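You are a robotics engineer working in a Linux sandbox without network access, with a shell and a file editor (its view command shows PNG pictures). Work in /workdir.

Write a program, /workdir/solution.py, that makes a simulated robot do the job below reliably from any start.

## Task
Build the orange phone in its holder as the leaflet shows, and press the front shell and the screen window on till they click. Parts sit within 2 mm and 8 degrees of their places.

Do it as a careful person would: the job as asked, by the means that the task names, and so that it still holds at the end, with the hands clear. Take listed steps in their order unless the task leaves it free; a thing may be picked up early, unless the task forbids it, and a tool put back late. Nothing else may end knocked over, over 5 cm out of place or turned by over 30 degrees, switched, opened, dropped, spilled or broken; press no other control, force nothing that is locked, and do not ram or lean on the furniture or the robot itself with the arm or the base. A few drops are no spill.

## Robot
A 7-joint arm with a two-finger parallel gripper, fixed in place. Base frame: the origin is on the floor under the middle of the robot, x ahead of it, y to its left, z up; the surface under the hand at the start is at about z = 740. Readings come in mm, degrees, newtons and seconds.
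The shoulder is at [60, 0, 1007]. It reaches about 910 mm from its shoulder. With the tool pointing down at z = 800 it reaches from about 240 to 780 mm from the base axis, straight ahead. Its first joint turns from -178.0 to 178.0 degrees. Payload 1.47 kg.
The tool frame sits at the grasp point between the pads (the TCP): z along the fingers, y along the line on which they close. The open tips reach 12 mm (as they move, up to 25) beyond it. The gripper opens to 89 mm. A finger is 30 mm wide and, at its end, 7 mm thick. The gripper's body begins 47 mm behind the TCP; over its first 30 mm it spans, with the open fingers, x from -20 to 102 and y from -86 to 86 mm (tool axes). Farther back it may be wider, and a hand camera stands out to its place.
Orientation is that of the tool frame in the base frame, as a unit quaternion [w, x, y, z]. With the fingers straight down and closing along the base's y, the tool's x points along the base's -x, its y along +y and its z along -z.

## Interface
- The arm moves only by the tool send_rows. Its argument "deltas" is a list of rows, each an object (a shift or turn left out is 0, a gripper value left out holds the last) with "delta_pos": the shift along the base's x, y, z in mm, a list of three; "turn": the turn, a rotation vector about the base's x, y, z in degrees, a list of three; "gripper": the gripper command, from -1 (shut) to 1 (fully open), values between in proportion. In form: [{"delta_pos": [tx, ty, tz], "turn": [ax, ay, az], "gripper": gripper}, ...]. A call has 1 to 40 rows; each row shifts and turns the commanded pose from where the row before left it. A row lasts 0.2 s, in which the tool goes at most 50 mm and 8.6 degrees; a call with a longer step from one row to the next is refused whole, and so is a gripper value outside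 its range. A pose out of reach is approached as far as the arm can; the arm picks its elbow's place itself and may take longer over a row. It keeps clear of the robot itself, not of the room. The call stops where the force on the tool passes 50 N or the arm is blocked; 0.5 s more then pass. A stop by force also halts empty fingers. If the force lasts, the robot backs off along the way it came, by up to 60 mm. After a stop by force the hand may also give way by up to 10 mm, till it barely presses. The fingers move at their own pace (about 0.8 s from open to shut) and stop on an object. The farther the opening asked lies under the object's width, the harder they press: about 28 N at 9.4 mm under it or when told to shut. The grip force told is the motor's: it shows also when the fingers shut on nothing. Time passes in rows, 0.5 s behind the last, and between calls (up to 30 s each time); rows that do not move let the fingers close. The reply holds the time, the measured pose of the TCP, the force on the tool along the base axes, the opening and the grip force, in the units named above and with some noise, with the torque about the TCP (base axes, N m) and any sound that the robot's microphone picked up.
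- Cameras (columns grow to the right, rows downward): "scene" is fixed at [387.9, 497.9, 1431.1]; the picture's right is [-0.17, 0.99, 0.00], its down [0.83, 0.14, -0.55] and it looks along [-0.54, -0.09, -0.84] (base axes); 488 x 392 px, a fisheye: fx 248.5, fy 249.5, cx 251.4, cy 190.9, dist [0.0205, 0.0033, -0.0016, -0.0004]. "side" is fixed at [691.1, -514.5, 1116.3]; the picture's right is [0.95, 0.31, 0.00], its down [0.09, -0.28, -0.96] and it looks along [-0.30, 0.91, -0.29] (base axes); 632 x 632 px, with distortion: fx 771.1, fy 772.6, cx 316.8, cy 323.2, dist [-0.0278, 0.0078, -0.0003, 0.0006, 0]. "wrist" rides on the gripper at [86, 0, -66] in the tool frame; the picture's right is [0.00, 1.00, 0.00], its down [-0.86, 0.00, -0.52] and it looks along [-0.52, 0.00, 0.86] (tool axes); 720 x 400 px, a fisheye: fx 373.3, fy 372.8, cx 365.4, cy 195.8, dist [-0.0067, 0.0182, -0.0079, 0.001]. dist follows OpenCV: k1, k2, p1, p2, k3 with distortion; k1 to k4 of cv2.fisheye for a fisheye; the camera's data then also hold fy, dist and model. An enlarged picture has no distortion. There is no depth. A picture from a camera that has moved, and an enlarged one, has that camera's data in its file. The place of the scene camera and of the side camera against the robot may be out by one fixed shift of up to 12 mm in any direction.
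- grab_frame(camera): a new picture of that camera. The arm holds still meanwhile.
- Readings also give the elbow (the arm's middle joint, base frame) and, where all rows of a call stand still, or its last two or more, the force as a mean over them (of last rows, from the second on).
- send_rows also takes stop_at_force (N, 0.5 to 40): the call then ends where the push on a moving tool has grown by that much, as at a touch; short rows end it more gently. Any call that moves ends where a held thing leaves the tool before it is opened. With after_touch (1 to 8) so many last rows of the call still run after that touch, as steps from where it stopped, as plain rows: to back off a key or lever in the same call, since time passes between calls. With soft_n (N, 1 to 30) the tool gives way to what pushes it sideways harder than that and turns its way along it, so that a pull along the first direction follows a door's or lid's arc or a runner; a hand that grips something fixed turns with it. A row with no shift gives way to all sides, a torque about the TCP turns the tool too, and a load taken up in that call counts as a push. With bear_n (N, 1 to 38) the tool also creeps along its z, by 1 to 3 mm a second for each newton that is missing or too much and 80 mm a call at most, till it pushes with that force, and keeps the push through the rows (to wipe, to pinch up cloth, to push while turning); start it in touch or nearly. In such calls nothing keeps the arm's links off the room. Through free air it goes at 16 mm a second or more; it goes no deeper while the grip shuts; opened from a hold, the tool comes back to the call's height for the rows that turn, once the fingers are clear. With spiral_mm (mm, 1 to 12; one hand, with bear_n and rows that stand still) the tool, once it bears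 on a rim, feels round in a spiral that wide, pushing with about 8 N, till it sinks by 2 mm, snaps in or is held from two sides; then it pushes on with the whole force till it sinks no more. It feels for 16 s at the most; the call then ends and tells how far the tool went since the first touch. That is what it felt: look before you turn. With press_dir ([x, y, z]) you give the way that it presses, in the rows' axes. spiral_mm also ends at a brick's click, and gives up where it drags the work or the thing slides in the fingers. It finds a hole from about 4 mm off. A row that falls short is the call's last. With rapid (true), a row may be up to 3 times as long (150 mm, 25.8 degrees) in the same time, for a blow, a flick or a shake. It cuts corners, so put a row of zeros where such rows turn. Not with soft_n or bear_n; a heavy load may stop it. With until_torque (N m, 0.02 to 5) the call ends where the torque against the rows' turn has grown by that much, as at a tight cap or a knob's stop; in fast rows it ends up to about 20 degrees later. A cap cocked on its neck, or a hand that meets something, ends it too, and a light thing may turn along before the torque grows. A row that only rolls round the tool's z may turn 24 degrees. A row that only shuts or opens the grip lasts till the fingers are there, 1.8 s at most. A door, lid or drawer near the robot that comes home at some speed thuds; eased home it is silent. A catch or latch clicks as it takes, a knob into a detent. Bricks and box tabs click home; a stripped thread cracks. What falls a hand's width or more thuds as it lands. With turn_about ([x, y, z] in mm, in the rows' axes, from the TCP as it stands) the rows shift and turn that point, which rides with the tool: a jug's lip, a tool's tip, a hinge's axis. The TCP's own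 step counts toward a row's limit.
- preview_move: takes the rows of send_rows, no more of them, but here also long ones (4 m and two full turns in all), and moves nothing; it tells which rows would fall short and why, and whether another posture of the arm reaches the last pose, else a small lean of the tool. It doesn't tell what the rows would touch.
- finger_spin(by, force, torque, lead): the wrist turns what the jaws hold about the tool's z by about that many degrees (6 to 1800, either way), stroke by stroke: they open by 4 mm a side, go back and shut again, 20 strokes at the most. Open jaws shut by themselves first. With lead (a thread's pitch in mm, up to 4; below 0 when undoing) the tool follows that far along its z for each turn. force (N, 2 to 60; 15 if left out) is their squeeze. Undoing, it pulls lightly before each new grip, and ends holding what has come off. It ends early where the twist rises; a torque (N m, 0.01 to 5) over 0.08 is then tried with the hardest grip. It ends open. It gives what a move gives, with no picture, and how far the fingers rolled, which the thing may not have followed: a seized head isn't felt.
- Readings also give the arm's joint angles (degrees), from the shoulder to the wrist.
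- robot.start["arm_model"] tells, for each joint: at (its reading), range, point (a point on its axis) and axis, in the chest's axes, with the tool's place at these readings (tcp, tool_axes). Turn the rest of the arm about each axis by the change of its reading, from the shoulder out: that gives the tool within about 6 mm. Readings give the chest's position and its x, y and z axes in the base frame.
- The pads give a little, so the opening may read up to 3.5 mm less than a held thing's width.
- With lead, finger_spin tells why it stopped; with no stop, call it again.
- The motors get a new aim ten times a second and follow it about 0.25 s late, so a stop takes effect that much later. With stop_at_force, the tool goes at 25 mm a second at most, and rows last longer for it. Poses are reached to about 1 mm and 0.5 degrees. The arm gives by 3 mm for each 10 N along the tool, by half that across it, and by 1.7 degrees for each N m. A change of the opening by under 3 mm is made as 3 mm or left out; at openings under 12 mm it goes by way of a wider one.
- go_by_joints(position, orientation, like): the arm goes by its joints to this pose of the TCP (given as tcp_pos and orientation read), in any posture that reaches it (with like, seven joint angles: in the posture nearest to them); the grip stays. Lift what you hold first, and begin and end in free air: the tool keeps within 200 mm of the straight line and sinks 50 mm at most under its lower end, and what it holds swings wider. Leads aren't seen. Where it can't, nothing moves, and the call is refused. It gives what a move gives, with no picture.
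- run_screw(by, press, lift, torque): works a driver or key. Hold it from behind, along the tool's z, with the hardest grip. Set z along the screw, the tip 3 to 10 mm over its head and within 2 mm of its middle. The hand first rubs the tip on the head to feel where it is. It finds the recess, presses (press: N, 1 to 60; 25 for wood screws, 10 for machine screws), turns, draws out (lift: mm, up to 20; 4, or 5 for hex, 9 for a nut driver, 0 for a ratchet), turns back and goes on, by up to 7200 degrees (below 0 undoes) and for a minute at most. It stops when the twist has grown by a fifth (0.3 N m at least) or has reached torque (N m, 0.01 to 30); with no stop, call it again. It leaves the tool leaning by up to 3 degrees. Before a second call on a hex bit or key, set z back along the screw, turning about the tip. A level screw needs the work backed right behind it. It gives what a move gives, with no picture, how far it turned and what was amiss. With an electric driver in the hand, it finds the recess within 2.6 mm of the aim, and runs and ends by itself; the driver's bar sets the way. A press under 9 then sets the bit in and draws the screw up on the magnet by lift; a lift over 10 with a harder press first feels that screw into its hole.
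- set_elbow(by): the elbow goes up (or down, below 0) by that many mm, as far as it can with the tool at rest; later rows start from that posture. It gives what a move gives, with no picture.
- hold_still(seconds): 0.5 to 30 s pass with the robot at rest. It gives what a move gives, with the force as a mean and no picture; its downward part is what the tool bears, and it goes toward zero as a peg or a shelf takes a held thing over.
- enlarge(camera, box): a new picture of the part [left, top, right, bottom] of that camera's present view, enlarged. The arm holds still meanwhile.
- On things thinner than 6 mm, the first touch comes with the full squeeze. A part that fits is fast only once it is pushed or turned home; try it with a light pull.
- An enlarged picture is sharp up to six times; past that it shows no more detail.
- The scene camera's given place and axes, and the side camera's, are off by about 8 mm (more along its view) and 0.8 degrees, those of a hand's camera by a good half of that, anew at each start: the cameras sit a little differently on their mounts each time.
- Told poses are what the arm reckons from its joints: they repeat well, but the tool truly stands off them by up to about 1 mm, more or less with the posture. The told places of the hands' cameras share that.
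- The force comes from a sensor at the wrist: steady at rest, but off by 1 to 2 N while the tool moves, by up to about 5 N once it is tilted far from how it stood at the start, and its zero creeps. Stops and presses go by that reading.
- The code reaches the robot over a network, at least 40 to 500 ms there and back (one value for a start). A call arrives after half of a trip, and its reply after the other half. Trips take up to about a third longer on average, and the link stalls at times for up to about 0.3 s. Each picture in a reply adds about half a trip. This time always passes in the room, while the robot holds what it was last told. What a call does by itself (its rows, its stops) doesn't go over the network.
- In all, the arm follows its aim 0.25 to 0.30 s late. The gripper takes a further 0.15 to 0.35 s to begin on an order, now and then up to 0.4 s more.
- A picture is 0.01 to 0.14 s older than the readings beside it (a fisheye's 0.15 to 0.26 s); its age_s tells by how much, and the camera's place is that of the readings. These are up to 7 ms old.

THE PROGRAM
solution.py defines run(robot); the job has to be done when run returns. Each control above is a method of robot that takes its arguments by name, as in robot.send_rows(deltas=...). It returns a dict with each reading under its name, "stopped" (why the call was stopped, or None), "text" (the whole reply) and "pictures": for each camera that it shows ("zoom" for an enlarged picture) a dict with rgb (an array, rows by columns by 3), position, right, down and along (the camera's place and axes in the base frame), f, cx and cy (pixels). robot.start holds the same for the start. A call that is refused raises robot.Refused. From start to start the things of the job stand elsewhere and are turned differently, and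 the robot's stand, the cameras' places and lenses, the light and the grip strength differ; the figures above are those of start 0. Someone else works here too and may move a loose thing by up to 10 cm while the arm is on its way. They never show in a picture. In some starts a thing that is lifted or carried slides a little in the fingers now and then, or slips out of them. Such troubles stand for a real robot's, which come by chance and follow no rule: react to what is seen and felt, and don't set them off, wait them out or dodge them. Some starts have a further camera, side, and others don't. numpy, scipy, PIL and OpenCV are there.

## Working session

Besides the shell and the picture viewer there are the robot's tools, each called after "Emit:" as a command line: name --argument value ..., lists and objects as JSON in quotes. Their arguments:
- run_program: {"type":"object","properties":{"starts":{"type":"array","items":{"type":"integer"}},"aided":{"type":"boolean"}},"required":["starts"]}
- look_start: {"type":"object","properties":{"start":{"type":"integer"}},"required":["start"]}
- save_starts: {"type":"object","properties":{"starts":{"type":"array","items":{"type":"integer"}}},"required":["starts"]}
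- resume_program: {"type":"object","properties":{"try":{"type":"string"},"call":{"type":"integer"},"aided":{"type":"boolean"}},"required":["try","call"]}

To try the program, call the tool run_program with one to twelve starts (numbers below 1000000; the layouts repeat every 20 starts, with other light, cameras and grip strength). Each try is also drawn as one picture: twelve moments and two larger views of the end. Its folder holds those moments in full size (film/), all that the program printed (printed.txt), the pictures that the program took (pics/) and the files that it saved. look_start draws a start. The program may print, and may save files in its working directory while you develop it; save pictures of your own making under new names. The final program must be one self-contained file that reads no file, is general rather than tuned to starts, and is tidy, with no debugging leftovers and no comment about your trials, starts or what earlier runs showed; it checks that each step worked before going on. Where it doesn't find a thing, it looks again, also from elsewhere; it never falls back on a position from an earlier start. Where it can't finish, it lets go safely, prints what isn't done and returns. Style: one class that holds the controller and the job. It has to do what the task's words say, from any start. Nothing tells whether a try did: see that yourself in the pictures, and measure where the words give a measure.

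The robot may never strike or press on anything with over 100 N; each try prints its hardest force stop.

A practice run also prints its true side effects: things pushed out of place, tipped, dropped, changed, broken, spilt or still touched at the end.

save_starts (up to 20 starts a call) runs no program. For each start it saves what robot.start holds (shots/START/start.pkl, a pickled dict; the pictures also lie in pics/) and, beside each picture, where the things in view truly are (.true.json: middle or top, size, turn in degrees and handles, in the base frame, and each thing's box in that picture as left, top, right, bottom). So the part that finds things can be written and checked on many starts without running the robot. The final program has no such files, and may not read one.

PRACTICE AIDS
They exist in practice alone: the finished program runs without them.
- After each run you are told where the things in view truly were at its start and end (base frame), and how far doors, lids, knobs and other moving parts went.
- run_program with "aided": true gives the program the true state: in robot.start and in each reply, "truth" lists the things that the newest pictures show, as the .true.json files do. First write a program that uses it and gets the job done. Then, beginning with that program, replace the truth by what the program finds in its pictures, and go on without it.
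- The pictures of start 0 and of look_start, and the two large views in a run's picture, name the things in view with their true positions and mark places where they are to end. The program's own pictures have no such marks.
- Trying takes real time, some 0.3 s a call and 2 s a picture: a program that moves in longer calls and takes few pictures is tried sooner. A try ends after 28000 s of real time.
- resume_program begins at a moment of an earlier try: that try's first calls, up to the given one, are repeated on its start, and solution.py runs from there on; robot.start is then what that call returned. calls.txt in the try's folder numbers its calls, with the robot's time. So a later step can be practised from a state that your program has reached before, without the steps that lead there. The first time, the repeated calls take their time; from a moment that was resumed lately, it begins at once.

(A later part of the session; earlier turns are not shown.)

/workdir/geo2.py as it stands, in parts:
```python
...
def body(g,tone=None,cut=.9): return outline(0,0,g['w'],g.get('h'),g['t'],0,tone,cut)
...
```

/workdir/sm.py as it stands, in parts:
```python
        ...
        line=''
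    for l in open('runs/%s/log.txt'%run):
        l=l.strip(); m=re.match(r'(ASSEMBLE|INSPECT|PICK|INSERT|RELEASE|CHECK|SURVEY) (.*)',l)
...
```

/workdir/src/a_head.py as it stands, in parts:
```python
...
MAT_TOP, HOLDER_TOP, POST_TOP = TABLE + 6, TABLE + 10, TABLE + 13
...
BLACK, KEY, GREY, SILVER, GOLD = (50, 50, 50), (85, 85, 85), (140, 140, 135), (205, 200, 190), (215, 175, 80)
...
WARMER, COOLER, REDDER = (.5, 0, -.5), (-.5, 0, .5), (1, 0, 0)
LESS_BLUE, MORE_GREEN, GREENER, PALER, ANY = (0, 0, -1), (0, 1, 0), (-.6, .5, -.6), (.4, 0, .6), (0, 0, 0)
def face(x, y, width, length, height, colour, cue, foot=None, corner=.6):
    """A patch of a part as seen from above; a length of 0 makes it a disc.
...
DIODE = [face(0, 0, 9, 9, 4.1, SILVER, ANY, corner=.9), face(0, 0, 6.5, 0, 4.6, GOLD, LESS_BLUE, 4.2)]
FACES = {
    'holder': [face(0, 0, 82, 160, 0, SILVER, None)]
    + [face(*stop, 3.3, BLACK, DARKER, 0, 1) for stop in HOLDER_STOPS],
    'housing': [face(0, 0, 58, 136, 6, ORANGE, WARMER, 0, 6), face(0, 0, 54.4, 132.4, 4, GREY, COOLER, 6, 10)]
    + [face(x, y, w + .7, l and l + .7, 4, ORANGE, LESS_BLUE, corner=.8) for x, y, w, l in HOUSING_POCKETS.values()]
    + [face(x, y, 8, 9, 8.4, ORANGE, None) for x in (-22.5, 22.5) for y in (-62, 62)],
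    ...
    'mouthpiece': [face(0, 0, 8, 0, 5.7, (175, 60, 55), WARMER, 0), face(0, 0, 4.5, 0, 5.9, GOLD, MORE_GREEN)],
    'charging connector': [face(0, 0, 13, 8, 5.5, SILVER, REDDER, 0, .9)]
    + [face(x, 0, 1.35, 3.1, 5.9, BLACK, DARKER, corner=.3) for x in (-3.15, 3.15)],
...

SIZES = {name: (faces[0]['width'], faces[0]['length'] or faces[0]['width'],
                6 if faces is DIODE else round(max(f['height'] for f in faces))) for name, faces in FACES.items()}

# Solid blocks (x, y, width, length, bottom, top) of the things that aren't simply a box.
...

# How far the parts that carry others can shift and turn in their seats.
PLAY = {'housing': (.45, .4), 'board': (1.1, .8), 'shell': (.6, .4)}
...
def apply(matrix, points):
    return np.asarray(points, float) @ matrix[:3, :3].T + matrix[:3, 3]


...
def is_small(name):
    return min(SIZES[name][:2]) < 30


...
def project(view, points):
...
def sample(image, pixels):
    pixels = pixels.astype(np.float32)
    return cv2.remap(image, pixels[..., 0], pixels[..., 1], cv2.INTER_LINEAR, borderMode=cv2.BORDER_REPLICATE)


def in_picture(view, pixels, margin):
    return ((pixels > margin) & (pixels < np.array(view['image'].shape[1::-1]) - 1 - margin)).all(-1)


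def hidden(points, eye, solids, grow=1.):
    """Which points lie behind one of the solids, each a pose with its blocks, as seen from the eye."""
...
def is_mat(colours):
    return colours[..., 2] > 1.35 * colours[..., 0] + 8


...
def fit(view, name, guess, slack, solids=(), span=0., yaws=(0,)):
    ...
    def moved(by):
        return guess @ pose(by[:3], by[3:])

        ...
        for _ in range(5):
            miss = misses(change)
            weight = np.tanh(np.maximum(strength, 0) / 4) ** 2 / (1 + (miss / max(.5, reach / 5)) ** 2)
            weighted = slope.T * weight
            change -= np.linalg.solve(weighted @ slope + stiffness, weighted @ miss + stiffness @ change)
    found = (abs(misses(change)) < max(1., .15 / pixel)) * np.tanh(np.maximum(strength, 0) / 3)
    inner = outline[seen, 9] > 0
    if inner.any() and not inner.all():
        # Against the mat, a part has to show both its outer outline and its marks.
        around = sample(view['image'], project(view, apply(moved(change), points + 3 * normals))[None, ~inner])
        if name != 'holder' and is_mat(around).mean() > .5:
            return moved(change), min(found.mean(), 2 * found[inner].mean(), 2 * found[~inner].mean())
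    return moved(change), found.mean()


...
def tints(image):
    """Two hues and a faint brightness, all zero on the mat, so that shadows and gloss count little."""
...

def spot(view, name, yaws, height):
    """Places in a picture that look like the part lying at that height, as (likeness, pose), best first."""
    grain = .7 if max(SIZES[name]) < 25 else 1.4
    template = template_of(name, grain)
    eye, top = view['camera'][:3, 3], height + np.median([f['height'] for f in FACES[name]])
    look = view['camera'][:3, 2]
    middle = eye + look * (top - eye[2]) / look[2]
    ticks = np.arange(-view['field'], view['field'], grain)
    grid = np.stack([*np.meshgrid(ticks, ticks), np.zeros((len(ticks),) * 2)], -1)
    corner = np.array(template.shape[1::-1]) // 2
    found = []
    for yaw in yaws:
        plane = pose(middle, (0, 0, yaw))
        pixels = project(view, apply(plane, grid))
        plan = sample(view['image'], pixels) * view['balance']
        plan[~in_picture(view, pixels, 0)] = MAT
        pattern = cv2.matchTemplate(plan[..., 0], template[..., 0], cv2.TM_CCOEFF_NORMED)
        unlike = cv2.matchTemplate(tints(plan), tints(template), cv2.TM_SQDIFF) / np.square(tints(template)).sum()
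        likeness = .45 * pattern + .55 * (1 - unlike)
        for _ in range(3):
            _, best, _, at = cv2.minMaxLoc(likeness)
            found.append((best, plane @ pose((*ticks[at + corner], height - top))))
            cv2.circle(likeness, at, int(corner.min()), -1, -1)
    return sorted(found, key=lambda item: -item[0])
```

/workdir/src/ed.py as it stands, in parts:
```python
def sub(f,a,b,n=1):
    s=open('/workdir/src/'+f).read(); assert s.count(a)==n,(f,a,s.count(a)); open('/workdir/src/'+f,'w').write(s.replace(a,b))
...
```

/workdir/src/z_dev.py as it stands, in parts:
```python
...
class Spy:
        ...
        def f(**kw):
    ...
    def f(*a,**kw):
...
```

```bash
cd /workdir/src; cat c_job.py
```

```text
    def candidates(self, name, views, turns):
        """Poses at which these overview pictures seem to show the part, as (score, pose), best first."""
        yaw, height = yaw_of(self.holder), MAT_TOP if name in ('housing', 'shell') else POST_TOP
        twins = [self.place(other)[:2, 3] for other in self.fitted if FACES[other] is FACES[name]]
        spots = [(likeness - abs((yaw_of(guess) - yaw + 180) % 360 - 180) / 2000, guess, view)
                 for view in views for likeness, guess in spot(view, name, yaw + np.array(turns), height)
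                 if all(np.linalg.norm(guess[:2, 3] - twin) > 6 for twin in twins)
                 and (inverse(self.holder) @ guess)[1, 3] < LEAFLET_FOOT]
        scored = []
        for likeness, guess, view in sorted(spots, key=lambda item: -item[0])[:24]:
            where, found = fit(view, name, guess, freedom(name, 3, 0, 4), span=1.5, yaws=(-3, 0, 3))
            scored.append((likeness + found / 2, where))
        scored.sort(key=lambda item: -item[0])
        return [(score, where) for i, (score, where) in enumerate(scored)
                if all(np.linalg.norm(where[:2, 3] - better[:2, 3]) > 8 for _, better in scored[:i])]

    def forget(self, name, where):
        """Paints a part out of the overview pictures, as it no longer lies there."""
        for view in self.overviews:
            outline = cv2.convexHull(project(view, self.corners(name, where)).astype(np.int32))
            cv2.fillConvexPoly(view['image'], outline, (MAT / view['balance']).tolist())

    def inspect(self, name, where):
        """Measures a loose part from two places. Returns its pose and the last picture, or None."""
        eyes, points, top = [], [], (0, 0, FACES[name][0]['height'])
        aside = -50 * self.holder[:3, 0] * np.sign(apply(inverse(self.holder), where[:3, 3])[0] or 1)
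        for shift, span in ((aside, 8), ((0, 0, 0), 4)):
            grip = self.grip(name, where)
            tools = [] if grip is None else [shifted(where @ grip, np.add(shift, (0, 0, lift))) for lift in (20, 35, 50)]
            if not any(self.travel(tool, opening=89) for tool in tools if self.reaches(tool)):
                return None
            view = self.photo(self.corners(name, where), 14)
            where, found = fit_loosely(view, name, where, self.solids(view, name), span, (-8, -4, 0, 4, 8))
            if found < .5:
                return None
            eyes.append(view['camera'][:3, 3])
            points.append(apply(where, top))
        return shifted(where, crossing(eyes, points) - points[-1]), view

    def find(self, name):
        """Looks for a loose part: where it was, in the pictures at hand, then in new ones."""
        around = range(-180, 180, 6 if max(SIZES[name]) > 25 else 10) if not is_round(name) else [0]
        if self.last_seen is not None:
            yield self.last_seen
        else:
            turns = around if name in ('housing', 'shell') or is_round(name) else (-5, 0, 5)
            yield from (where for score, where in self.candidates(name, self.overviews, turns)[:1] if score > .8)
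        if self.last_seen is not None:
            self.survey([apply(inverse(self.holder), self.last_seen[:3, 3])[:2]], 210)
            yield from (where for score, where in self.candidates(name, self.overviews[-1:], around)[:2] if score > .6)
        self.overviews = []
        self.survey(LOOKOUTS[:2] + [(0, -30)] + LOOKOUTS[2:])
        yield from (where for _, where in self.candidates(name, self.overviews, around)[:4])

    def place(self, name):
        """Where the holder or a fitted part is."""
        return self.holder if name == 'holder' else self.seat(name) @ self.fitted[name]

    def seat(self, name):
        base, place, _ = STEPS[name]
        return self.place(base) @ pose(place)

    def solids(self, view, without):
        """What may hide a thing in the holder from the camera."""
        return view['fingers'] + [(self.place(name), blocks_of(name)) for name in ['holder', *self.fitted] if name != without]

    def see_base(self, name, where):
        """Measures the holder and what the part goes on, with the part at `where`. Returns the picture, or None."""
        view = self.photo(self.corners(name, self.seat(name)), 70)
        base, part = STEPS[name][0], [(where, blocks_of(name))]
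        holder, found = fit(view, 'holder', self.holder, freedom('holder', 2, 1, 1), self.solids(view, 'holder') + part, 2.5)
        if found < .5:
            return None
        self.holder = holder
        if name not in PLAY:
            seen, found = fit(view, MARKS.get(base, base), self.place(base), freedom(base, 1, 0, .5),
                              self.solids(view, base) + part, 1)
            if found > (.7 if base in MARKS else .5):
                self.note(base, seen)
        return view

    def note(self, name, where):
        """Records where a fitted part sits, within the play that it has."""
        offset, (shift, turn) = inverse(self.seat(name)) @ where, PLAY.get(name, (2, 8))
        self.fitted[name] = pose((*offset[:2, 3].clip(-shift, shift), 0), (0, 0, yaw_of(offset).clip(-turn, turn)))

    def see_held(self, name):
        """Measures how the part sits in the fingers."""
        view = self.photo(self.corners(name, self.tool() @ self.held))
        where, found = fit(view, name, view['tool'] @ self.held, freedom(name, 3, 0, 3 * (not is_small(name))), view['fingers'], 4)
        if not is_small(name):
            slid, found_slid = fit(view, name, where, freedom(name, 5, 5, 5, 8), view['fingers'], 2)
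            change = inverse(where) @ slid
            if found_slid > found + .12 and (abs(change[2, 3]) > 2.5 or abs(turn_of(change)).max() > 3):
                where, found = slid, found_slid
        held = inverse(view['tool']) @ where
        if found > .3 and abs(held[1, 3]) < 1.5:
            self.held = held

    # The job

    def reaches(self, tool, opening=89):
        tips = [(15, side * (opening / 2 + 7), finger_reach(opening)) for side in (-1, 1)]
        _, y, z = apply(inverse(self.holder) @ tool, HAND + tips).T
        return (y < LEAFLET_FOOT + LEAFLET_SLOPE * (z + HOLDER_TOP - TABLE)).all() and self.posture(tool) is not None

    def grip(self, name, where):
        """The tool's pose against the part, such that the arm reaches both the part and its seat."""
        yaws, leans, low, top, width = GRIPS[name]
        for yaw in yaws:
            for lean in leans:
                # The middle of the patch that the pads press on should lie at the middle of the part.
                slope = np.tan(np.radians(lean))
                back = 1 if is_round(name) else (top - low) * (1 / slope - slope) / 3 if lean else 0
                grip = self.tip_at(apply(pose(turn=(0, 0, yaw)), (0, -back, low)), yaw, lean, width)
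                if all(self.reaches(place @ grip, width + 10) for place in (where, shifted(where, (0, 0, 20)), self.seat(name))):
                    return grip
        return None

    def holds(self, name):
        return -2.5 < self.reply['opening'] - GRIPS[name][-1] < 1.5

    def clear_height(self):
        """A height at which a part passes over everything on the mats and in the holder."""
        tops = [self.place(name)[2, 3] + max(block[5] for block in blocks_of(name)) for name in self.fitted]
        return max([POST_TOP + 9, *tops]) + 5

    def pick(self, name, where, view):
        """Feels for the ground beside the part, which tells its height, then takes it. Returns whether it holds it."""
        grip, (_, _, low, _, width) = self.grip(name, where), GRIPS[name]
        if grip is None:
            return False
        self.move((shifted(where @ grip, (0, 0, 16)), 8), opening=max(width + 10, 18), settle=3)
        self.move((shifted(where @ grip, (0, 0, 9)), 4))
        touched, ground = self.touch(low + 22, fast=8), self.fingertip_height()
        gap = where[2, 3] - ground
        outside = (abs(apply(inverse(self.holder), where[:3, 3])[:2]) > (32, 71)).any() or not self.fitted
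        if touched and outside and where[2, 2] > .999 and -2.5 < gap < 10:
            lower = gap - (POST_TOP - MAT_TOP) * (gap > 3.5)
            where, _ = fit(view, name, shifted(where, (0, 0, -lower)), freedom(name, 3, 0, 3), view['fingers'], 2)
        goal = where @ grip
        blocked = ground + .3 - where[2, 3] - low
        if touched and blocked > 1.5 + 2 * (low < 0):
            return False
        self.land(shifted(goal, (0, 0, max(0, blocked) * touched)))
        self.move(opening=max(0, width - 10))
        self.last_seen = where
        if not self.holds(name):
            self.move(opening=max(width + 10, 18))
            return False
        # The closing fingers centre the part and square it up.
        off = inverse(self.tool()) @ goal
        self.held = pose(off[:3, 3] * (1, 0, 1), turn_of(off) * (0, 1, 0)) @ inverse(grip)
        self.move((shifted(self.aim, (0, 0, 3)), 1.5), (shifted(self.aim, (0, 0, self.clear_height() - where[2, 3])), 6), settle=4)
        return self.holds(name)

    def insert(self, name):
        """Carries the part to its seat and sets it down till it goes in. Returns whether it got there."""
        _, place, entry = STEPS[name]
        depth, tip = entry - place[2], TIPPED.get(name, 0)
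        dip = SIZES[name][1] / 2 * np.sin(np.radians(abs(tip)))
        down = depth - .8 if depth < 3.2 else 2.5 if name in CLICKING else 1.2

        def above(height, offset=(0, 0)):
            return self.seat(name) @ pose((*offset, height + dip), (tip, 0, 0)) @ inverse(self.held)

        def miss():
            return (inverse(self.seat(name)) @ self.tool() @ self.held)[:3, 3] - (0, 0, dip)

        self.see_held(name)
        over = above(self.clear_height() - self.seat(name)[2, 3])
        if not self.move(*self.route(self.aim, over, 12), settle=5) or not self.holds(name):
            return False
        self.see_held(name)
        self.see_base(name, self.tool() @ self.held)
        self.move((above(depth + 4), 4), settle=1)
        levels = []
        for attempt in range(12):
            offset = .12 * max(0, attempt - 2) ** .8 * np.array([np.cos(2.4 * attempt), np.sin(2.4 * attempt)])
            for again in range(5):
                self.move((above(depth + 3, offset), 3), (above(depth + 1.5, offset), .5), settle=1)
                if abs(miss()[:2] - offset).max() < .3 + .05 * again:
                    break
            if not self.holds(name):
                return False
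            self.touch(1.5 + (1.5 if is_small(name) or name == 'cell' else depth + 1.5))
            if (not is_small(name) or name == 'call keys') and name != 'window' and miss()[2] > down - .5:
                self.rub(np.zeros(3), 1.8)
            levels.append(miss()[2])
            sunk, aside = depth - levels[-1], abs(miss()[:2]).max()
            if name == 'window':
                done = aside < .25 + .02 * attempt
            elif name in PLAY:
                done = levels[-1] < down and aside < .55 + .1 * attempt or attempt > 2 and aside < .3
            else:
                done = (sunk > .8 or sunk > .25 and aside < .45 or max(levels) - levels[-1] > 1.2 and aside < .6
                        or attempt > (4 if is_small(name) else 1) and aside < .25)
            if done or attempt == 11:
                return True
            self.move((shifted(self.aim, (0, 0, max(3, sunk + 2))), 1.5), settle=3)
            if not self.holds(name):
                return True
            self.see_held(name)
            self.see_base(name, self.tool() @ self.held)

    def release(self, name):
        if self.held is not None:
            self.last_seen = self.tool() @ self.held
        if self.holds(name):
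            sprung = self.tool()[2, 3] - self.aim[2, 3]
            if sprung > .8:
                self.move((shifted(self.aim, (0, 0, sprung - .4)), 1))
            # Beside the cell, the housing's rim leaves the fingers little room.
            self.move(opening=max(GRIPS[name][-1] + (1.8 if name == 'cell' else 4), 13))
        self.held = None
        self.move((shifted(self.aim, (0, 0, 4)), 2), (shifted(self.aim, (0, 0, 18)), 7))

    def press(self):
        """Pushes down harder and harder, giving way sideways, till just past the click or to a limit of force."""
        zero = self.force() * (1, 1, 0)
        for _ in range(18):
            push, last = self.force() - zero, self.clicked
            spare = (30 if last else 42) - np.linalg.norm(self.force())
            step = (*np.clip(.3 * push[:2], -1.5, 1.5), -min(2.5, spare / 4))
            if spare < 2 or not self.move((shifted(self.aim, step), .6)) or last:
                break

    def feel(self, tip, point):
        """Comes down on a point from just above it. Returns how far above it the fingertips met something."""
        self.move((tip, 3), settle=1)
        return self.fingertip_height() - point[2] if self.touch(self.fingertip_height() - point[2] + 4) else -np.inf

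    def rub(self, toward, push=1.):
        """With a fingertip on a part, drags it by a shift and then round in a small circle, so that it drops in."""
        start = shifted(self.aim, (0, 0, -push))
        angles = np.linspace(0, 3 * np.pi, 13)
        ring = [toward + .8 * np.array([np.cos(angle), np.sin(angle), 0]) for angle in angles]
        self.move(*[(shifted(start, shift), .7) for shift in (0 * toward, toward, *ring, toward)])

    def check(self, name):
        """Looks at the part in its seat and feels whether it is down; rubs it in or presses it home as needed."""
        point, flat = FEEL_AT.get(name, (0, 0, SIZES[name][2])), name in FELT_FLAT
        looks = [self.tip_at(point, 0, lean, -2) for lean in (30, 25, 20, 10, 0)]
        look = next((tip for tip in looks if self.reaches(self.seat(name) @ tip)), looks[-1])
        tip = looks[-1] if flat else look
        for attempt in range(6 if name in CLICKING else 4):
            self.travel(shifted(self.seat(name) @ look, (0, 0, 14)), opening=89)
            view = self.see_base(name, self.seat(name))
            if view is None:
                return False
            if is_small(name):
                view = self.photo(self.corners(name, self.seat(name)), 14)
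            where, found = fit(view, MARKS.get(name, name), self.seat(name), freedom(name, 3, 0, 5),
                               self.solids(view, name), 3, (-4, 0, 4))
            if found < .4:
                if name not in CLICKING:
                    return False
                where = self.seat(name)
            self.last_seen, aside = where, abs(inverse(self.seat(name)) @ where)[:2, 3].max()
            self.move((shifted(self.seat(name) @ tip, (0, 0, 12)), 4), opening=0, settle=5)
            over = shifted(self.seat(name) @ tip, (0, 0, 7 if name in ('board', 'shell') else 4))
            top = apply(self.seat(name), point) + (0, 0, self.felt_bias * flat)
            proud = self.feel(over, top)
            there = proud > -1.6
            if name in CLICKING and there and proud < 2.4 and not self.clicked:
                self.press()
                proud = self.feel(over, top)
            if name in CLICKING:
                sits = there and (self.clicked and proud < 1.8 or attempt > 2 and proud < .5)
            else:
                sits = there and proud < (.85 if flat else .75) and aside < 1.3
            if sits:
                self.note(name, where)
                # The parts that are felt with the fingers upright serve as each other's gauge.
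                self.felt_bias += proud * (flat and name not in CLICKING)
            elif there:
                self.rub(self.seat(name)[:3, 3] - where[:3, 3])
            self.move((shifted(self.tool(), (0, 0, 16)), 4))
            if sits or not there:
                return sits
        return False

    def assemble(self, name):
        """Brings one part to its seat, again if it slips or doesn't sit. Returns whether it sits."""
        self.last_seen, self.clicked = None, False
        for _ in range(ATTEMPTS):
            for guess in self.find(name):
                sight = self.inspect(name, guess)
                self.forget(name, guess if sight is None else sight[0])
                self.last_seen = guess if self.last_seen is None else self.last_seen
                if sight is not None:
                    break
            else:
                return False
            arrived = self.pick(name, *sight) and self.insert(name)
            self.release(name)
            if arrived and self.check(name):
                return True
        return False

    def build(self):
        """Does the job and says what is left undone."""
        if self.find_holder() and (self.calibrate() or self.calibrate()):
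            self.survey(LOOKOUTS)
            self.finish()

    def finish(self):
        for name in STEPS:
            if name not in self.fitted and not self.assemble(name):
                print('Not done:', ', '.join(name for name in STEPS if name not in self.fitted))
                break
        self.travel(shifted(self.aim, (0, 0, 90)))
```

```bash
cd /workdir/src; cat z_dev.py; cat mk.sh; cat ed.py; cat ../t_nov.py 2>/dev/null || cat t_nov.py
```

```text
import pickle,os,sys,time,re
np.set_printoptions(precision=2,suppress=True,linewidth=200)
_fit=fit; _n=[0]; _B=[None]; _Q=[0]
def V(a): return '['+' '.join('%.2f'%x for x in a)+']'
def fit(view,name,guess,slack,solids=(),span=0.,yaws=(0,)):
    M,f=_fit(view,name,guess,slack,solids,span,yaws)
    if _Q[0]: return M,f
    _n[0]+=1; D=inverse(guess)@M; H=_B[0].holder; R=M if H is None else inverse(H)@M
    print('   fit#%d %s f=%.2f d=%s %s at %s %s'%(_n[0],name,f,V(D[:3,3]),V(turn_of(D)),V(R[:3,3]),V(turn_of(R))))
    if 'id' not in view:
        view['id']=_n[0]; cv2.imwrite('img%04d.jpg'%_n[0],view['image'].astype(np.uint8)[:,:,::-1],[1,97])
    pickle.dump(dict(view={k:v for k,v in view.items() if k!='image'},name=name,guess=guess,slack=slack,solids=solids,span=span,yaws=yaws,M=M,f=f),open('fit%04d.pkl'%_n[0],'wb'))
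    return M,f
NM={'phone cell':'cell','vibrator motor':'motor','rear camera':'camera','torch diode':'left diode','aerial strip':'aerial','mouthpiece capsule':'mouthpiece','main board':'board','phone screen':'screen','call key strip':'call keys','rear housing':'housing'}
class Spy:
    def __init__(s,r): s.r=r; s.Refused=r.Refused; s.start=r.start; s.n=0
    def __getattr__(s,k):
        def f(**kw):
            try: r=getattr(s.r,k)(**kw)
            except s.r.Refused as e: print('   REFUSED',k,e); raise
            s.n+=1
            if r.get('truth') is not None and _B[0].cur:
                b=_B[0]; T=r['truth']; T=T['things'] if isinstance(T,dict) else T
                for t in T:
                    if NM.get(t['name'],t['name'])==b.cur.replace('right diode','left diode') and k=='enlarge':
                        print('   TRUE',V(apply(inverse(b.holder),t['centre'])),'yaw %.0f'%((t['yaw']-yaw_of(b.holder)+180)%360-180),'tilt',t.get('tilt'),t['foot_top_z'])
            if 'tcp_pos' in r and k!='enlarge':
                known={'stopped','text','clock','tcp_pos','orientation','contact_force','torque','opening','grip_force','joint angles','elbow','pictures','chest position','chest axes','truth','stops so far'}
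                ex={a:str(b)[:90] for a,b in r.items() if a not in known and not a.startswith(('mean','joints allow','stopped in row'))}
                st=re.sub(r'stopped in row (\d+): the force on the tool changed by as much.*',r'T\1',r['stopped'] or '')[:330]
                print('      %d %s t=%.1f p=%s F=%s o=%s %s %s %s'%(s.n,k[:4],r['clock'],r['tcp_pos'],r['contact_force'],r['opening'],np.round(r['joint angles']).astype(int).tolist() if k!='send_rows' or len(kw['deltas'])>9 and 'stop_at_force' not in kw else '',st,ex or ''))
            return r
        return f
def wrap(b,k):
    o=getattr(b,k)
    def f(*a,**kw):
        if k=='rub' and b.held is None: print('   RUB',V(a[0]))
        if k in('assemble','pick','inspect','insert','release','check'): print('%s %s'%(k.upper(),a[0]))
        if k=='survey': print('SURVEY',len(a[0]))
        if k=='assemble': b.cur=a[0]; b.t0=b.reply['clock']; b.n_ins=b.n_pick=0
        if k in('assemble','check'): save(b)
        if k=='candidates': _Q[0]=1
        if k=='pick': b.n_pick+=1; z0=a[1][2,3]
        r=o(*a,**kw)
        _Q[0]=0
        if k=='rub' and b.held is not None: D=inverse(b.seat(b.cur))@b.tool()@b.held; print('   touch Wiggle part-seat %s %s'%(V(D[:3,3]),V(turn_of(D))))
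        if k=='touch':
            extra='tip %.2f'%(b.fingertip_height()-b.holder[2,3])
            if b.held is not None:
                D=inverse(b.seat(b.cur))@b.tool()@b.held; extra='part-seat %s %s'%(V(D[:3,3]),V(turn_of(D))); b.n_ins+=1
            elif b.cur: extra+=' proud %.2f'%(b.fingertip_height()-apply(b.seat(b.cur),FEEL_AT.get(b.cur,(0,0,SIZES[b.cur][2])))[2]-b.felt_bias*(b.cur in FELT_FLAT))
            print('   touch',r,extra)
        elif k=='candidates': print('   cand',[('%.2f'%s,V((inverse(b.holder)@w)[:2,3]),round(yaw_of(inverse(b.holder)@w))) for s,w in r[:3]])
        elif k=='inspect': print('   inspect',None if r is None else V((inverse(b.holder)@r[0])[:3,3])+V(turn_of(inverse(b.holder)@r[0])))
        elif k=='pick':
            x=''
            if b.held is not None: x='low %.2f lean %.0f dz %.2f'%(apply(inverse(b.held),[(x,0,finger_reach(b.reply['opening'])) for x in(-15,15)])[:,2].min(),np.degrees(np.arcsin(b.held[0,2]))*1,z0-b.last_seen[2,3])
            print('   pick',r,x)
        elif k=='assemble': print('=> %s %s off %s picks %d touches %d t=%.0f'%(a[0],r,V(b.fitted[a[0]][:2,3]) if r else '',b.n_pick,b.n_ins,b.reply['clock'])); b.summary.append('%s%s:%d/%d'%('' if r else 'FAIL ',a[0][:7],b.n_pick,b.n_ins))
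        elif k=='calibrate': X=inverse(b.mount)@b.hand_eye; print('CAL',r,X[:3,3],turn_of(X),b.holder[:3,3])
        elif k=='survey': pickle.dump([{**v,'image':v['image'].astype(np.uint8)} for v in b.overviews[-len(a[0]):]],open('survey_%d.pkl'%b.robot.n,'wb'))
        elif k in('insert','find_holder','check','press'): print('  ',k,r)
        if k=='insert' and not r: b.lost_at=apply(inverse(b.holder),(b.tool()@b.held)[:3,3])[:2]; b.from_at=apply(inverse(b.holder),b.last_seen[:3,3])[:2]; b.summary.append('LOST')
        if k=='release' and getattr(b,'lost_at',None) is not None and DEVLOOK:
            ov=list(b.overviews); d=b.from_at-b.lost_at; d=d/max(1e-6,np.linalg.norm(d))*min(45,np.linalg.norm(d))
            b.survey([b.lost_at+d*t for t in (.2,1)],170); b.overviews=ov; b.lost_at=None
        if k=='assemble' and not r and GOON and a[0] not in('housing','board','shell'): return True
        return r
    setattr(b,k,f)
DEVLOOK=GOON=True
def save(b):
    d={k:v for k,v in b.__dict__.items() if k!='robot' and not callable(v) and k not in('overviews','reply','lens')}
    if not os.path.exists('overviews.pkl'): pickle.dump(([{**v,'image':v['image'].astype(np.uint8)} for v in b.overviews],b.robot.start['arm_model'],b.lens),open('overviews.pkl','wb'))
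    d['reply']={k:v for k,v in b.reply.items() if k!='pictures'}
    pickle.dump(d,open('state_%d.pkl'%b.robot.n,'wb')); print('   state',b.robot.n)
def run(robot):
    spy=Spy(robot)
    if RESUME:
        d=pickle.load(open('/workdir/runs/%s/state_%d.pkl'%RESUME[:2],'rb')); ov,am,lens=pickle.load(open('/workdir/runs/%s/overviews.pkl'%RESUME[0],'rb'))
        spy.start={**d['reply'],'arm_model':am,'pictures':{'wrist':lens},'chest position':[0,0,1007]}; spy.n=RESUME[1]
    b=_B[0]=PhoneBuilder(spy); b.cur=None; b.summary=[]
    if RESUME:
        b.__dict__.update(d); b.overviews=[{**v,'image':v['image'].astype(np.float32)} for v in ov]
        if 'left diode' in b.fitted and 'right diode' not in b.fitted: b.forget('left diode',b.candidates('left diode',b.overviews,(-5,0,5))[0][1])
    for k in('assemble','pick','inspect','press','insert','release','check','touch','calibrate','find_holder','candidates','survey','rub'): wrap(b,k)
    so=sys.stdout; sys.stdout=open('log.txt','w',buffering=1)
    try:
        if RESUME and len(RESUME)>2: b.check(b.cur)
        b.finish() if RESUME else b.build()
    finally:
        sys.stdout=so; print(' '.join(s for s in b.summary if not s.endswith((':1/1',':1/2'))),'| fitted',len(b.fitted))
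#!/bin/bash
cd /workdir/src; { cat a_head.py b_core.py c_job.py z_dev.py; echo "RESUME=${1:-None}"; echo "$2"; } > ../solution.py; python -m py_compile ../solution.py
def sub(f,a,b,n=1):
    s=open('/workdir/src/'+f).read(); assert s.count(a)==n,(f,a,s.count(a)); open('/workdir/src/'+f,'w').write(s.replace(a,b))
A,B,C,Z='a_head.py','b_core.py','c_job.py','z_dev.py'
import pickle,sys,glob
exec(open('/workdir/src/a_head.py').read())
def load(run,f,i): 
    v=pickle.load(open('runs/%s/survey_%s.pkl'%(run,f),'rb'))[i]; v['image']=v['image'].astype(np.float32); return v
def plans(run,a,b,c,z,r=150,g=.4):
    st=pickle.load(open(sorted(glob.glob('runs/%s/state_*.pkl'%run))[0],'rb')); H=st['holder']
    X,Y=np.meshgrid(np.arange(c[0]-r,c[0]+r,g),np.arange(c[1]+r,c[1]-r,-g)); P=apply(H,np.stack([X,Y,X*0+z],-1))
    return [sample(v['image'],project(v,P))*v['balance'] for v in (load(run,*a),load(run,*b))]
if __name__=='__main__':
    T=[]
    for run,a,b,c in (('025_start89',(35,2),(199,3),(165,20)),('025_start91',(39,2),(299,3),(165,20)),('025_start98',(35,2),(207,3),(165,20))):
        A,B=plans(run,a,b,c,-4); print(A.shape,load(run,*a)['image'].shape,load(run,*a)['balance'],load(run,*b)['balance'])
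        L=np.log(cv2.GaussianBlur(B,(0,0),1)+12)-np.log(cv2.GaussianBlur(A,(0,0),1)+12)
        T.append(np.vstack([B,np.clip(128+L*200,0,255)]))
    cv2.imwrite('v/a.png',cv2.resize(np.hstack(T)[:,:,::-1],None,fx=.8,fy=.8,interpolation=cv2.INTER_AREA))
```

```bash
cd /workdir; cat sm2.py; echo ----; cat vs.py; echo ---; cat src/t_grip.py; cat src/t_all.py; echo; for r in 025_start80 025_start84 025_start86 025_start89 025_start91 025_start93 025_start98 025_start96 025_start99 024_start77 024_start66; do echo $r $(ls runs/$r | grep survey); done; grep -h "cand" runs/025_start8[0-7]/log.txt | head -0; for r in runs/025_*; do grep -A2 "ASSEMBLE housing\|ASSEMBLE shell" $r/log.txt | grep cand | cut -c1-60; done; df -h /workdir | tail -1
```

```text
# only the attempts that were not clean
import subprocess,sys,re
out=subprocess.run([sys.executable,'sm.py']+sys.argv[1:],capture_output=True,text=True).stdout
part=None
for l in out.splitlines():
    if not l.startswith(' '): part=l; continue
    if part=='None': continue
    if l.endswith(' ok') and 'RUB' not in l and ' x' not in l and '!' not in l and 'PF' not in l and ' S1' not in l and len(re.findall(r' [TF]\[',l))<3: continue
    print(part[:7],re.sub(r'\| #','|',l.strip()).replace('proud ','p').replace('   ',' '))
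----
# vs.py size cols file[:index] ...
import sys,pickle,cv2,numpy as np
S,C=int(sys.argv[1]),int(sys.argv[2]); T=[]
for a in sys.argv[3:]:
    f,*i=a.split(':'); V=pickle.load(open('runs/%s.pkl'%f,'rb'))
    for k in ([int(x) for x in i] or range(len(V))):
        t=cv2.resize(V[k]['image'][:,:,::-1],(S,S),interpolation=cv2.INTER_AREA); cv2.putText(t,a[-14:]+' %d'%k,(4,16),0,.5,(0,255,255),1); T.append(t)
while len(T)%C: T.append(T[0]*0)
cv2.imwrite('v/a.png',np.vstack([np.hstack(T[i:i+C]) for i in range(0,len(T),C)]))
---
exec(open('/workdir/src/a_head.py').read()+open('/workdir/src/b_core.py').read()+open('/workdir/src/c_job.py').read())
import pickle,types
np.set_printoptions(precision=0,suppress=True,linewidth=200)
s=pickle.load(open('/workdir/shots/14/start.pkl','rb')); b=PhoneBuilder(types.SimpleNamespace(start=s))
level=lambda m: pose(m[:3,3],(0,0,yaw_of(m)))
H=pickle.load(open('/workdir/src/holders.pkl','rb'))
if __name__=='__main__':
  print(s['arm_model']['range'])
  b.holder=level(H[14]); b.holder[2,3]=750
  for yaw,p in((148,(-119,30,-1)),(180,(0,0,9)),(-32,(-119,30,-1))):
    for lean in (-20,-10,0,10,20):
        t=b.holder@b.tip_at(p,yaw,lean,58); print(yaw,lean,b.reaches(t),b.posture(t),b.posture(t,10))
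exec(open('/workdir/src/t_grip.py').read().split("if __name__")[0])
T=pickle.load(open('/workdir/src/truth.pkl','rb'))
def up(j):
    m=s['arm_model']; link=pose((0,0,1007)); P=[]
    for a,p,t in zip(np.array(m['axis']),np.array(m['point']),np.array(j)-m['at']):
        P.append(apply(link,p)); link=link@pose(p,a*t); link[:3,3]-=link[:3,:3]@p
    return P[2]
for L in (4,5,6,8,19):
    b.holder=level(H[L]); b.holder[2,3]=750; b.fitted={k:np.eye(4) for k in('housing','board','shell')}; b.elbow_side=-1 if bearing_of(b.holder)>0 else 1
    out=[]; J=[]
    for n in STEPS:
        w=T[L].get(n)
        if w is None: continue
        if is_round(n): w=pose(w[:3,3],(0,0,yaw_of(b.holder)))
        g=b.grip(n,w)
        if g is None: out.append(n+' NONE'); continue
        lean=round(np.degrees(np.arccos(-g[2,2]))); yaw=round(yaw_of(g)-90+360)%360
        lifts=[next((l for l in(20,35,50) if b.reaches(shifted(w@g,np.add(sh,(0,0,l))))),None) for sh in(-50*b.holder[:3,0]*np.sign(apply(inverse(b.holder),w[:3,3])[0]),(0,0,0))]
        if lean!=GRIPS[n][1][0] or yaw!=GRIPS[n][0][0]%360 or lifts!=[20,20]: out.append('%s y%d l%d%s'%(n[:6],yaw,lean,'' if lifts==[20,20] else str(lifts)))
        J+=[b.posture(w@g),b.posture(b.seat(n)@g)]
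    sv=[next(((yaw,lean) for yaw, lean in ((0, 31), (0, 22), (0, 12), (180, 31), (0, 0), (180, 15)) if b.reaches(b.viewpoint(apply(b.holder,(x,y,0)),yaw_of(b.holder)+yaw,lean,290))),None) for x,y in LOOKOUTS]
    cal=''.join(str(int(b.posture(b.viewpoint(b.holder[:3,3],yaw_of(b.holder)+y,l,190)) is not None)) for y,l in ((0, 25), (60, 25), (0, 45), (-60, 20), (0, 5)))
    J=np.array(J); print(L,'j1',int(J[:,0].min()),int(J[:,0].max()),'x',int(min(up(j)[0] for j in J)),cal,b.posture(lookout(bearing_of(b.holder))) is not None,[x for x in sv if x!=(0,31)],'; '.join(out))

025_start80 survey_263.pkl survey_269.pkl survey_35.pkl
025_start84 survey_289.pkl survey_305.pkl survey_316.pkl survey_37.pkl survey_430.pkl survey_434.pkl survey_446.pkl survey_491.pkl survey_499.pkl
025_start86 survey_237.pkl survey_37.pkl survey_434.pkl survey_452.pkl
025_start89 survey_179.pkl survey_183.pkl survey_199.pkl survey_217.pkl survey_35.pkl
025_start91 survey_279.pkl survey_283.pkl survey_299.pkl survey_317.pkl survey_39.pkl
025_start93 survey_35.pkl survey_498.pkl survey_502.pkl survey_520.pkl survey_691.pkl
025_start98 survey_119.pkl survey_187.pkl survey_191.pkl survey_207.pkl survey_221.pkl survey_35.pkl
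025_start96 survey_1002.pkl survey_1016.pkl survey_108.pkl survey_1140.pkl survey_1152.pkl survey_1164.pkl survey_1225.pkl survey_1239.pkl survey_1326.pkl survey_1340.pkl survey_1520.pkl survey_1534.pkl survey_35.pkl survey_815.pkl survey_829.pkl survey_839.pkl survey_855.pkl survey_898.pkl survey_912.pkl survey_94.pkl survey_988.pkl
025_start99 survey_331.pkl survey_54.pkl
024_start77 survey_190.pkl survey_194.pkl survey_208.pkl survey_222.pkl survey_37.pkl
024_start66 survey_290.pkl survey_310.pkl survey_322.pkl survey_348.pkl survey_37.pkl survey_430.pkl
   cand [('1.35', '[-207.00 36.17]', -2), ('0.82', '[-206.73
   cand [('1.23', '[-114.48 33.72]', -2), ('0.64', '[-114.15
   cand [('1.30', '[-218.08 23.26]', 15), ('0.88', '[-214.76
   cand [('1.26', '[-114.94 43.51]', 4), ('0.69', '[-113.04 
   cand [('1.30', '[-217.19 51.07]', -2), ('0.80', '[-216.06
   cand [('1.16', '[-125.27 47.73]', -2), ('0.85', '[-123.25
   cand [('1.32', '[-211.17 52.73]', -2), ('0.79', '[-209.91
   cand [('1.28', '[-119.30 48.73]', -2), ('0.49', '[-120.53
   cand [('1.33', '[-225.90 48.62]', 2), ('0.78', '[-227.19 
   cand [('1.39', '[-202.98 32.79]', 1), ('0.91', '[-202.88 
   cand [('1.34', '[-111.28 34.06]', 1), ('0.71', '[-111.19 
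   cand [('1.36', '[-209.48 49.77]', -2), ('0.80', '[-208.61
   cand [('1.14', '[-117.19 47.09]', -2), ('0.48', '[-167.40
   cand [('1.38', '[-207.32 46.53]', -1), ('0.80', '[-207.01
   cand [('1.29', '[-115.63 44.82]', -1), ('0.52', '[-115.93
   cand [('1.33', '[-220.60 43.98]', 2), ('0.77', '[-221.87 
   cand [('1.26', '[-128.57 47.63]', 2), ('0.51', '[-127.73 
   cand [('1.38', '[-229.02 38.54]', 1), ('0.79', '[-229.55 
   cand [('1.37', '[-210.51 35.11]', 1), ('0.79', '[-211.15 
   cand [('1.35', '[-119.10 36.61]', 1), ('0.73', '[-118.74 
   cand [('1.35', '[-226.60 50.89]', 1), ('0.79', '[-227.45 
   cand [('1.30', '[-134.42 52.84]', 1), ('0.47', '[-184.81 
/dev/vda        252G  9.4G   72G  12% /
```

```bash
cd /workdir/src; for f in a_head b_core c_job z_dev; do cp $f.py $f.025; done
cat > e1.py <<'EOF'
from ed import *
sub(A,"face(0, 0, 13, 8, 5.5, SILVER, REDDER, 0, .9)]","face(0, 0, 12.7, 7.7, 5.5, SILVER, REDDER, 0, .9)]")
sub(A,'''SIZES = {name: (faces[0]['width'], faces[0]['length'] or faces[0]['width'],
                6 if faces is DIODE else round(max(f['height'] for f in faces))) for name, faces in FACES.items()}
''','''
def size_of(faces):
    height = 6 if faces is DIODE else round(max(f['height'] for f in faces))
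    return faces[0]['width'], faces[0]['length'] or faces[0]['width'], height


def tumbled(name):
    """The looks of a stray part on any ground: top up and, if it is small, on its back, a side or an end.

    A plain face has its longer side along x.
    """
    body, *marks = FACES[name]
    looks = {(name, 'top'): [{**body, 'cue': ANY}, *marks]}
    long, short = sorted(size_of(FACES[name])[:2], reverse=True)
    thick = max(f['height'] for f in FACES[name]) - .2
    if short < 30:
        sides = {'back': (long, short * bool(body['length']), thick), 'side': (long, thick, short)}
        if short < long < 20:
            sides['end'] = short, thick, long
        looks.update({(name, side): [face(0, 0, *size, body['colour'], ANY, 0, .9)] for side, size in sides.items()})
    return looks


LOOKS = {name: tumbled(name) for name in FACES}
FACES.update({look: faces for looks in LOOKS.values() for look, faces in looks.items()})
SIZES = {name: size_of(faces) for name, faces in FACES.items()}
''')
sub(A,'''# How far the parts that carry others''','''# Beside these, the fingertips have to be above the housing's rim before they open.
WIDE = ('cell', 'aerial')

# A part that is taken at the first lean and set down at the second falls onto its next face.
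ROLL = (62, -8)

# How far the parts that carry others''')
sub(A,'''        # Against the mat, a part has to show both its outer outline and its marks.
        around = sample(view['image'], project(view, apply(moved(change), points + 3 * normals))[None, ~inner])
        if name != 'holder' and is_mat(around).mean() > .5:
            return moved(change), min(found.mean(), 2 * found[inner].mean(), 2 * found[~inner].mean())
''','''        # A part has to show its marks, and against the mat its outer outline too.
        around = sample(view['image'], project(view, apply(moved(change), points + 3 * normals))[None, ~inner])
        if name != 'holder' and is_mat(around).mean() > .5:
            return moved(change), min(found.mean(), 2 * found[inner].mean(), 2 * found[~inner].mean())
        if is_small(name):
            return moved(change), min(found.mean(), 2 * found[inner].mean())
''')
sub(A,'''def spot(view, name, yaws, height):''','''def ground_point(eye, direction, height):
    return eye + direction * (height - eye[2]) / direction[2]


def spot(view, name, yaws, height):''')
sub(A,'''    look = view['camera'][:3, 2]
    middle = eye + look * (top - eye[2]) / look[2]
''','''    middle = ground_point(eye, view['camera'][:3, 2], top)
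''')
open('/workdir/src/a_head.py','a').write('''

def arrivals(before, after, name):
    """Points at which something like the part has turned up between two pictures from one place, likeliest first."""
    eye, grain = after['camera'][:3, 3], .5
    ticks = np.arange(-after['field'], after['field'], grain)
    grid = np.stack([*np.meshgrid(ticks, ticks), np.zeros((len(ticks),) * 2)], -1)
    grid += ground_point(eye, after['camera'][:3, 2], HOLDER_TOP)
    plans, changed = [], True
    for view in (before, after):
        pixels = project(view, grid)
        plans.append(cv2.GaussianBlur(sample(view['image'], pixels) * after['balance'], (0, 0), 1))
        changed &= in_picture(view, pixels, 2)
    change = np.log((plans[1] + 12) / (plans[0] + 12))
    changed &= np.linalg.norm(change - np.median(change[changed], axis=0), axis=-1) > .2
    changed &= np.linalg.norm(tints(plans[1]), axis=-1) > .05
    changed = cv2.morphologyEx(changed.astype(np.uint8), cv2.MORPH_OPEN, np.ones((4, 4)))
    count, labels = cv2.connectedComponents(cv2.morphologyEx(changed, cv2.MORPH_CLOSE, np.ones((5, 5))))
    palette, found = tints([f['colour'] for f in FACES[name]]), []
    for blob in (labels == label for label in range(1, count)):
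        unlike = np.linalg.norm(tints(plans[1][blob])[:, None] - palette, axis=-1).min(1).mean()
        misfit = abs(np.log(blob.sum() * grain ** 2 / np.prod(SIZES[name][:2])))
        point = grid[blob].mean(0)
        if misfit < 2 and not hidden(point[None], eye, after['fingers'], 3)[0]:
            found.append((unlike + misfit / 10, point))
    return [point for _, point in sorted(found, key=lambda item: item[0])]
''')
EOF
python e1.py; cd ..; cat > t_arr.py <<'EOF'
import pickle,sys,glob,time
exec(open('/workdir/src/a_head.py').read().replace("return [point for _, point in sorted(found, key=lambda item: item[0])]","return sorted(found, key=lambda item: item[0])"))
np.set_printoptions(precision=1,suppress=True,linewidth=200)
def load(run,f): 
    V=pickle.load(open('runs/%s/survey_%s.pkl'%(run,f),'rb'))
    for v in V: v['image']=v['image'].astype(np.float32)
    return V
def holder(run): return pickle.load(open(sorted(glob.glob('runs/%s/state_*.pkl'%run))[0],'rb'))['holder']
if __name__=='__main__':
  for run in sorted(glob.glob('runs/02[45]_start*')):
    run=run[5:]; L=open('runs/%s/log.txt'%run).read().splitlines(); cur=None; n=0; first=None
    if '96' in run: continue
    for i,l in enumerate(L):
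        if l.startswith('ASSEMBLE'): cur=l[9:]
        if l.startswith('      '): n=int(l.split()[0])
    ns=sorted(int(re.search(r'_(\d+)\.pkl',f)[1]) for f in glob.glob('runs/%s/survey_*.pkl'%run))
    for k in ns[1:]:
        cur=None; true=None
        for l in L:
            if l.startswith('ASSEMBLE'): cur=l[9:]; true=None
            if 'TRUE' in l: true=l
            if l.startswith('      ') and int(l.split()[0])>k: break
        print(run,k,len(load(run,k)),cur,true)
EOF
python t_arr.py
```

```text
024_start66 290 1 mouthpiece    TRUE [99.67 -139.75 -0.71] yaw 1 tilt 90 [745.0, 755.0]
024_start66 310 5 mouthpiece    TRUE [99.67 -139.75 -0.71] yaw 1 tilt 90 [745.0, 755.0]
024_start66 322 1 charging connector    TRUE [224.74 -76.88 -1.71] yaw -5 tilt 180 [746.0, 752.0]
024_start66 348 5 charging connector    TRUE [224.74 -76.88 -1.71] yaw -5 tilt 180 [746.0, 752.0]
024_start66 430 5 earpiece    TRUE [156.75 -129.89 -2.14] yaw 1 tilt 180 [746.0, 750.0]
024_start70 574 1 call keys    TRUE [-0.29 -10.90 14.20] yaw 0 tilt 7 [760.0, 769.0]
024_start70 588 5 call keys    TRUE [-0.29 -10.90 14.20] yaw 0 tilt 7 [760.0, 769.0]
024_start70 701 5 window None
024_start74 552 1 call keys    TRUE [-0.52 -11.60 13.64] yaw 0 tilt 7 [760.0, 769.0]
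024_start74 570 5 call keys    TRUE [-0.52 -11.60 13.64] yaw 0 tilt 7 [760.0, 769.0]
024_start74 673 5 window None
024_start77 190 2 earphone connector    TRUE [240.38 -53.89 20.25] yaw -2 tilt 0 [768.0, 774.0]
024_start77 194 1 earphone connector    TRUE [240.38 -53.89 20.25] yaw -2 tilt 0 [768.0, 774.0]
024_start77 208 5 earphone connector    TRUE [240.38 -53.89 20.25] yaw -2 tilt 0 [768.0, 774.0]
024_start77 222 1 camera None
025_start80 263 2 right diode    TRUE [160.81 -37.42 -1.42] yaw -82 tilt 0 [746.0, 752.0]
025_start80 269 1 right diode    TRUE [160.81 -37.42 -1.42] yaw -82 tilt 0 [746.0, 752.0]
025_start82 450 1 screen    TRUE [-196.56 -91.11 4.82] yaw 5 tilt 0 [753.0, 757.0]
025_start84 289 1 mouthpiece    TRUE [133.95 -156.83 5.79] yaw 5 tilt 0 [753.0, 759.0]
025_start84 305 5 mouthpiece    TRUE [133.95 -156.83 5.79] yaw 5 tilt 0 [753.0, 759.0]
025_start84 316 1 charging connector    TRUE [249.36 -99.65 5.79] yaw 5 tilt 0 [753.0, 759.0]
025_start84 430 2 earpiece    TRUE [173.42 -103.93 -1.73] yaw 22 tilt 0 [746.0, 750.0]
025_start84 434 1 earpiece    TRUE [173.42 -103.93 -1.73] yaw 22 tilt 0 [746.0, 750.0]
025_start84 446 1 earpiece    TRUE [173.42 -103.93 -1.73] yaw 22 tilt 0 [746.0, 750.0]
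025_start84 491 2 screen    TRUE [-146.14 -43.57 7.27] yaw -0 tilt 2 [754.0, 760.0]
025_start84 499 1 screen    TRUE [-146.14 -43.57 7.27] yaw -0 tilt 2 [754.0, 760.0]
025_start85 94 1 cell    TRUE [123.14 68.79 5.63] yaw 1 tilt 0 [753.0, 759.0]
025_start85 112 5 cell    TRUE [123.14 68.79 5.63] yaw 1 tilt 0 [753.0, 759.0]
025_start86 237 2 left diode    TRUE [17.60 43.46 6.59] yaw 54 tilt 0 [754.0, 760.0]
025_start86 434 1 board    TRUE [-0.66 0.52 10.73] yaw 0 tilt 2 [758.0, 763.0]
025_start86 452 5 board    TRUE [-0.66 0.52 10.73] yaw 0 tilt 2 [758.0, 763.0]
025_start89 179 2 earphone connector    TRUE [51.56 45.76 -7.25] yaw 123 tilt 0 [740.0, 746.0]
025_start89 183 1 earphone connector    TRUE [51.56 45.76 -7.25] yaw 123 tilt 0 [740.0, 746.0]
025_start89 199 5 earphone connector    TRUE [51.56 45.76 -7.25] yaw 123 tilt 0 [740.0, 746.0]
025_start89 217 1 camera    TRUE [158.15 -56.94 5.75] yaw 1 tilt 0 [753.0, 759.0]
025_start91 279 2 right diode    TRUE [48.98 15.14 -6.92] yaw 131 tilt 180 [740.0, 746.0]
025_start91 283 1 right diode    TRUE [48.98 15.14 -6.92] yaw 131 tilt 180 [740.0, 746.0]
025_start91 299 5 right diode    TRUE [48.98 15.14 -6.92] yaw 131 tilt 180 [740.0, 746.0]
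025_start91 317 5 mouthpiece    TRUE [116.41 -147.68 6.08] yaw 3 tilt 0 [753.0, 759.0]
025_start93 498 2 call keys    TRUE [0.34 -19.00 17.02] yaw -6 tilt 40 [759.0, 775.0]
025_start93 502 1 call keys    TRUE [0.34 -19.00 17.02] yaw -6 tilt 40 [759.0, 775.0]
025_start93 520 5 call keys    TRUE [0.34 -19.00 17.02] yaw -6 tilt 40 [759.0, 775.0]
025_start93 691 5 window None
025_start98 119 2 motor    TRUE [18.58 26.77 5.74] yaw 1 tilt 27 [752.0, 761.0]
025_start98 187 2 earphone connector    TRUE [226.63 -46.96 20.60] yaw 1 tilt 0 [768.0, 774.0]
025_start98 191 1 earphone connector    TRUE [226.63 -46.96 20.60] yaw 1 tilt 0 [768.0, 774.0]
025_start98 207 5 earphone connector    TRUE [226.63 -46.96 20.60] yaw 1 tilt 0 [768.0, 774.0]
025_start98 221 1 camera None
025_start99 331 1 charging connector    TRUE [256.62 -111.95 -1.30] yaw 14 tilt 0 [746.0, 752.0]
```

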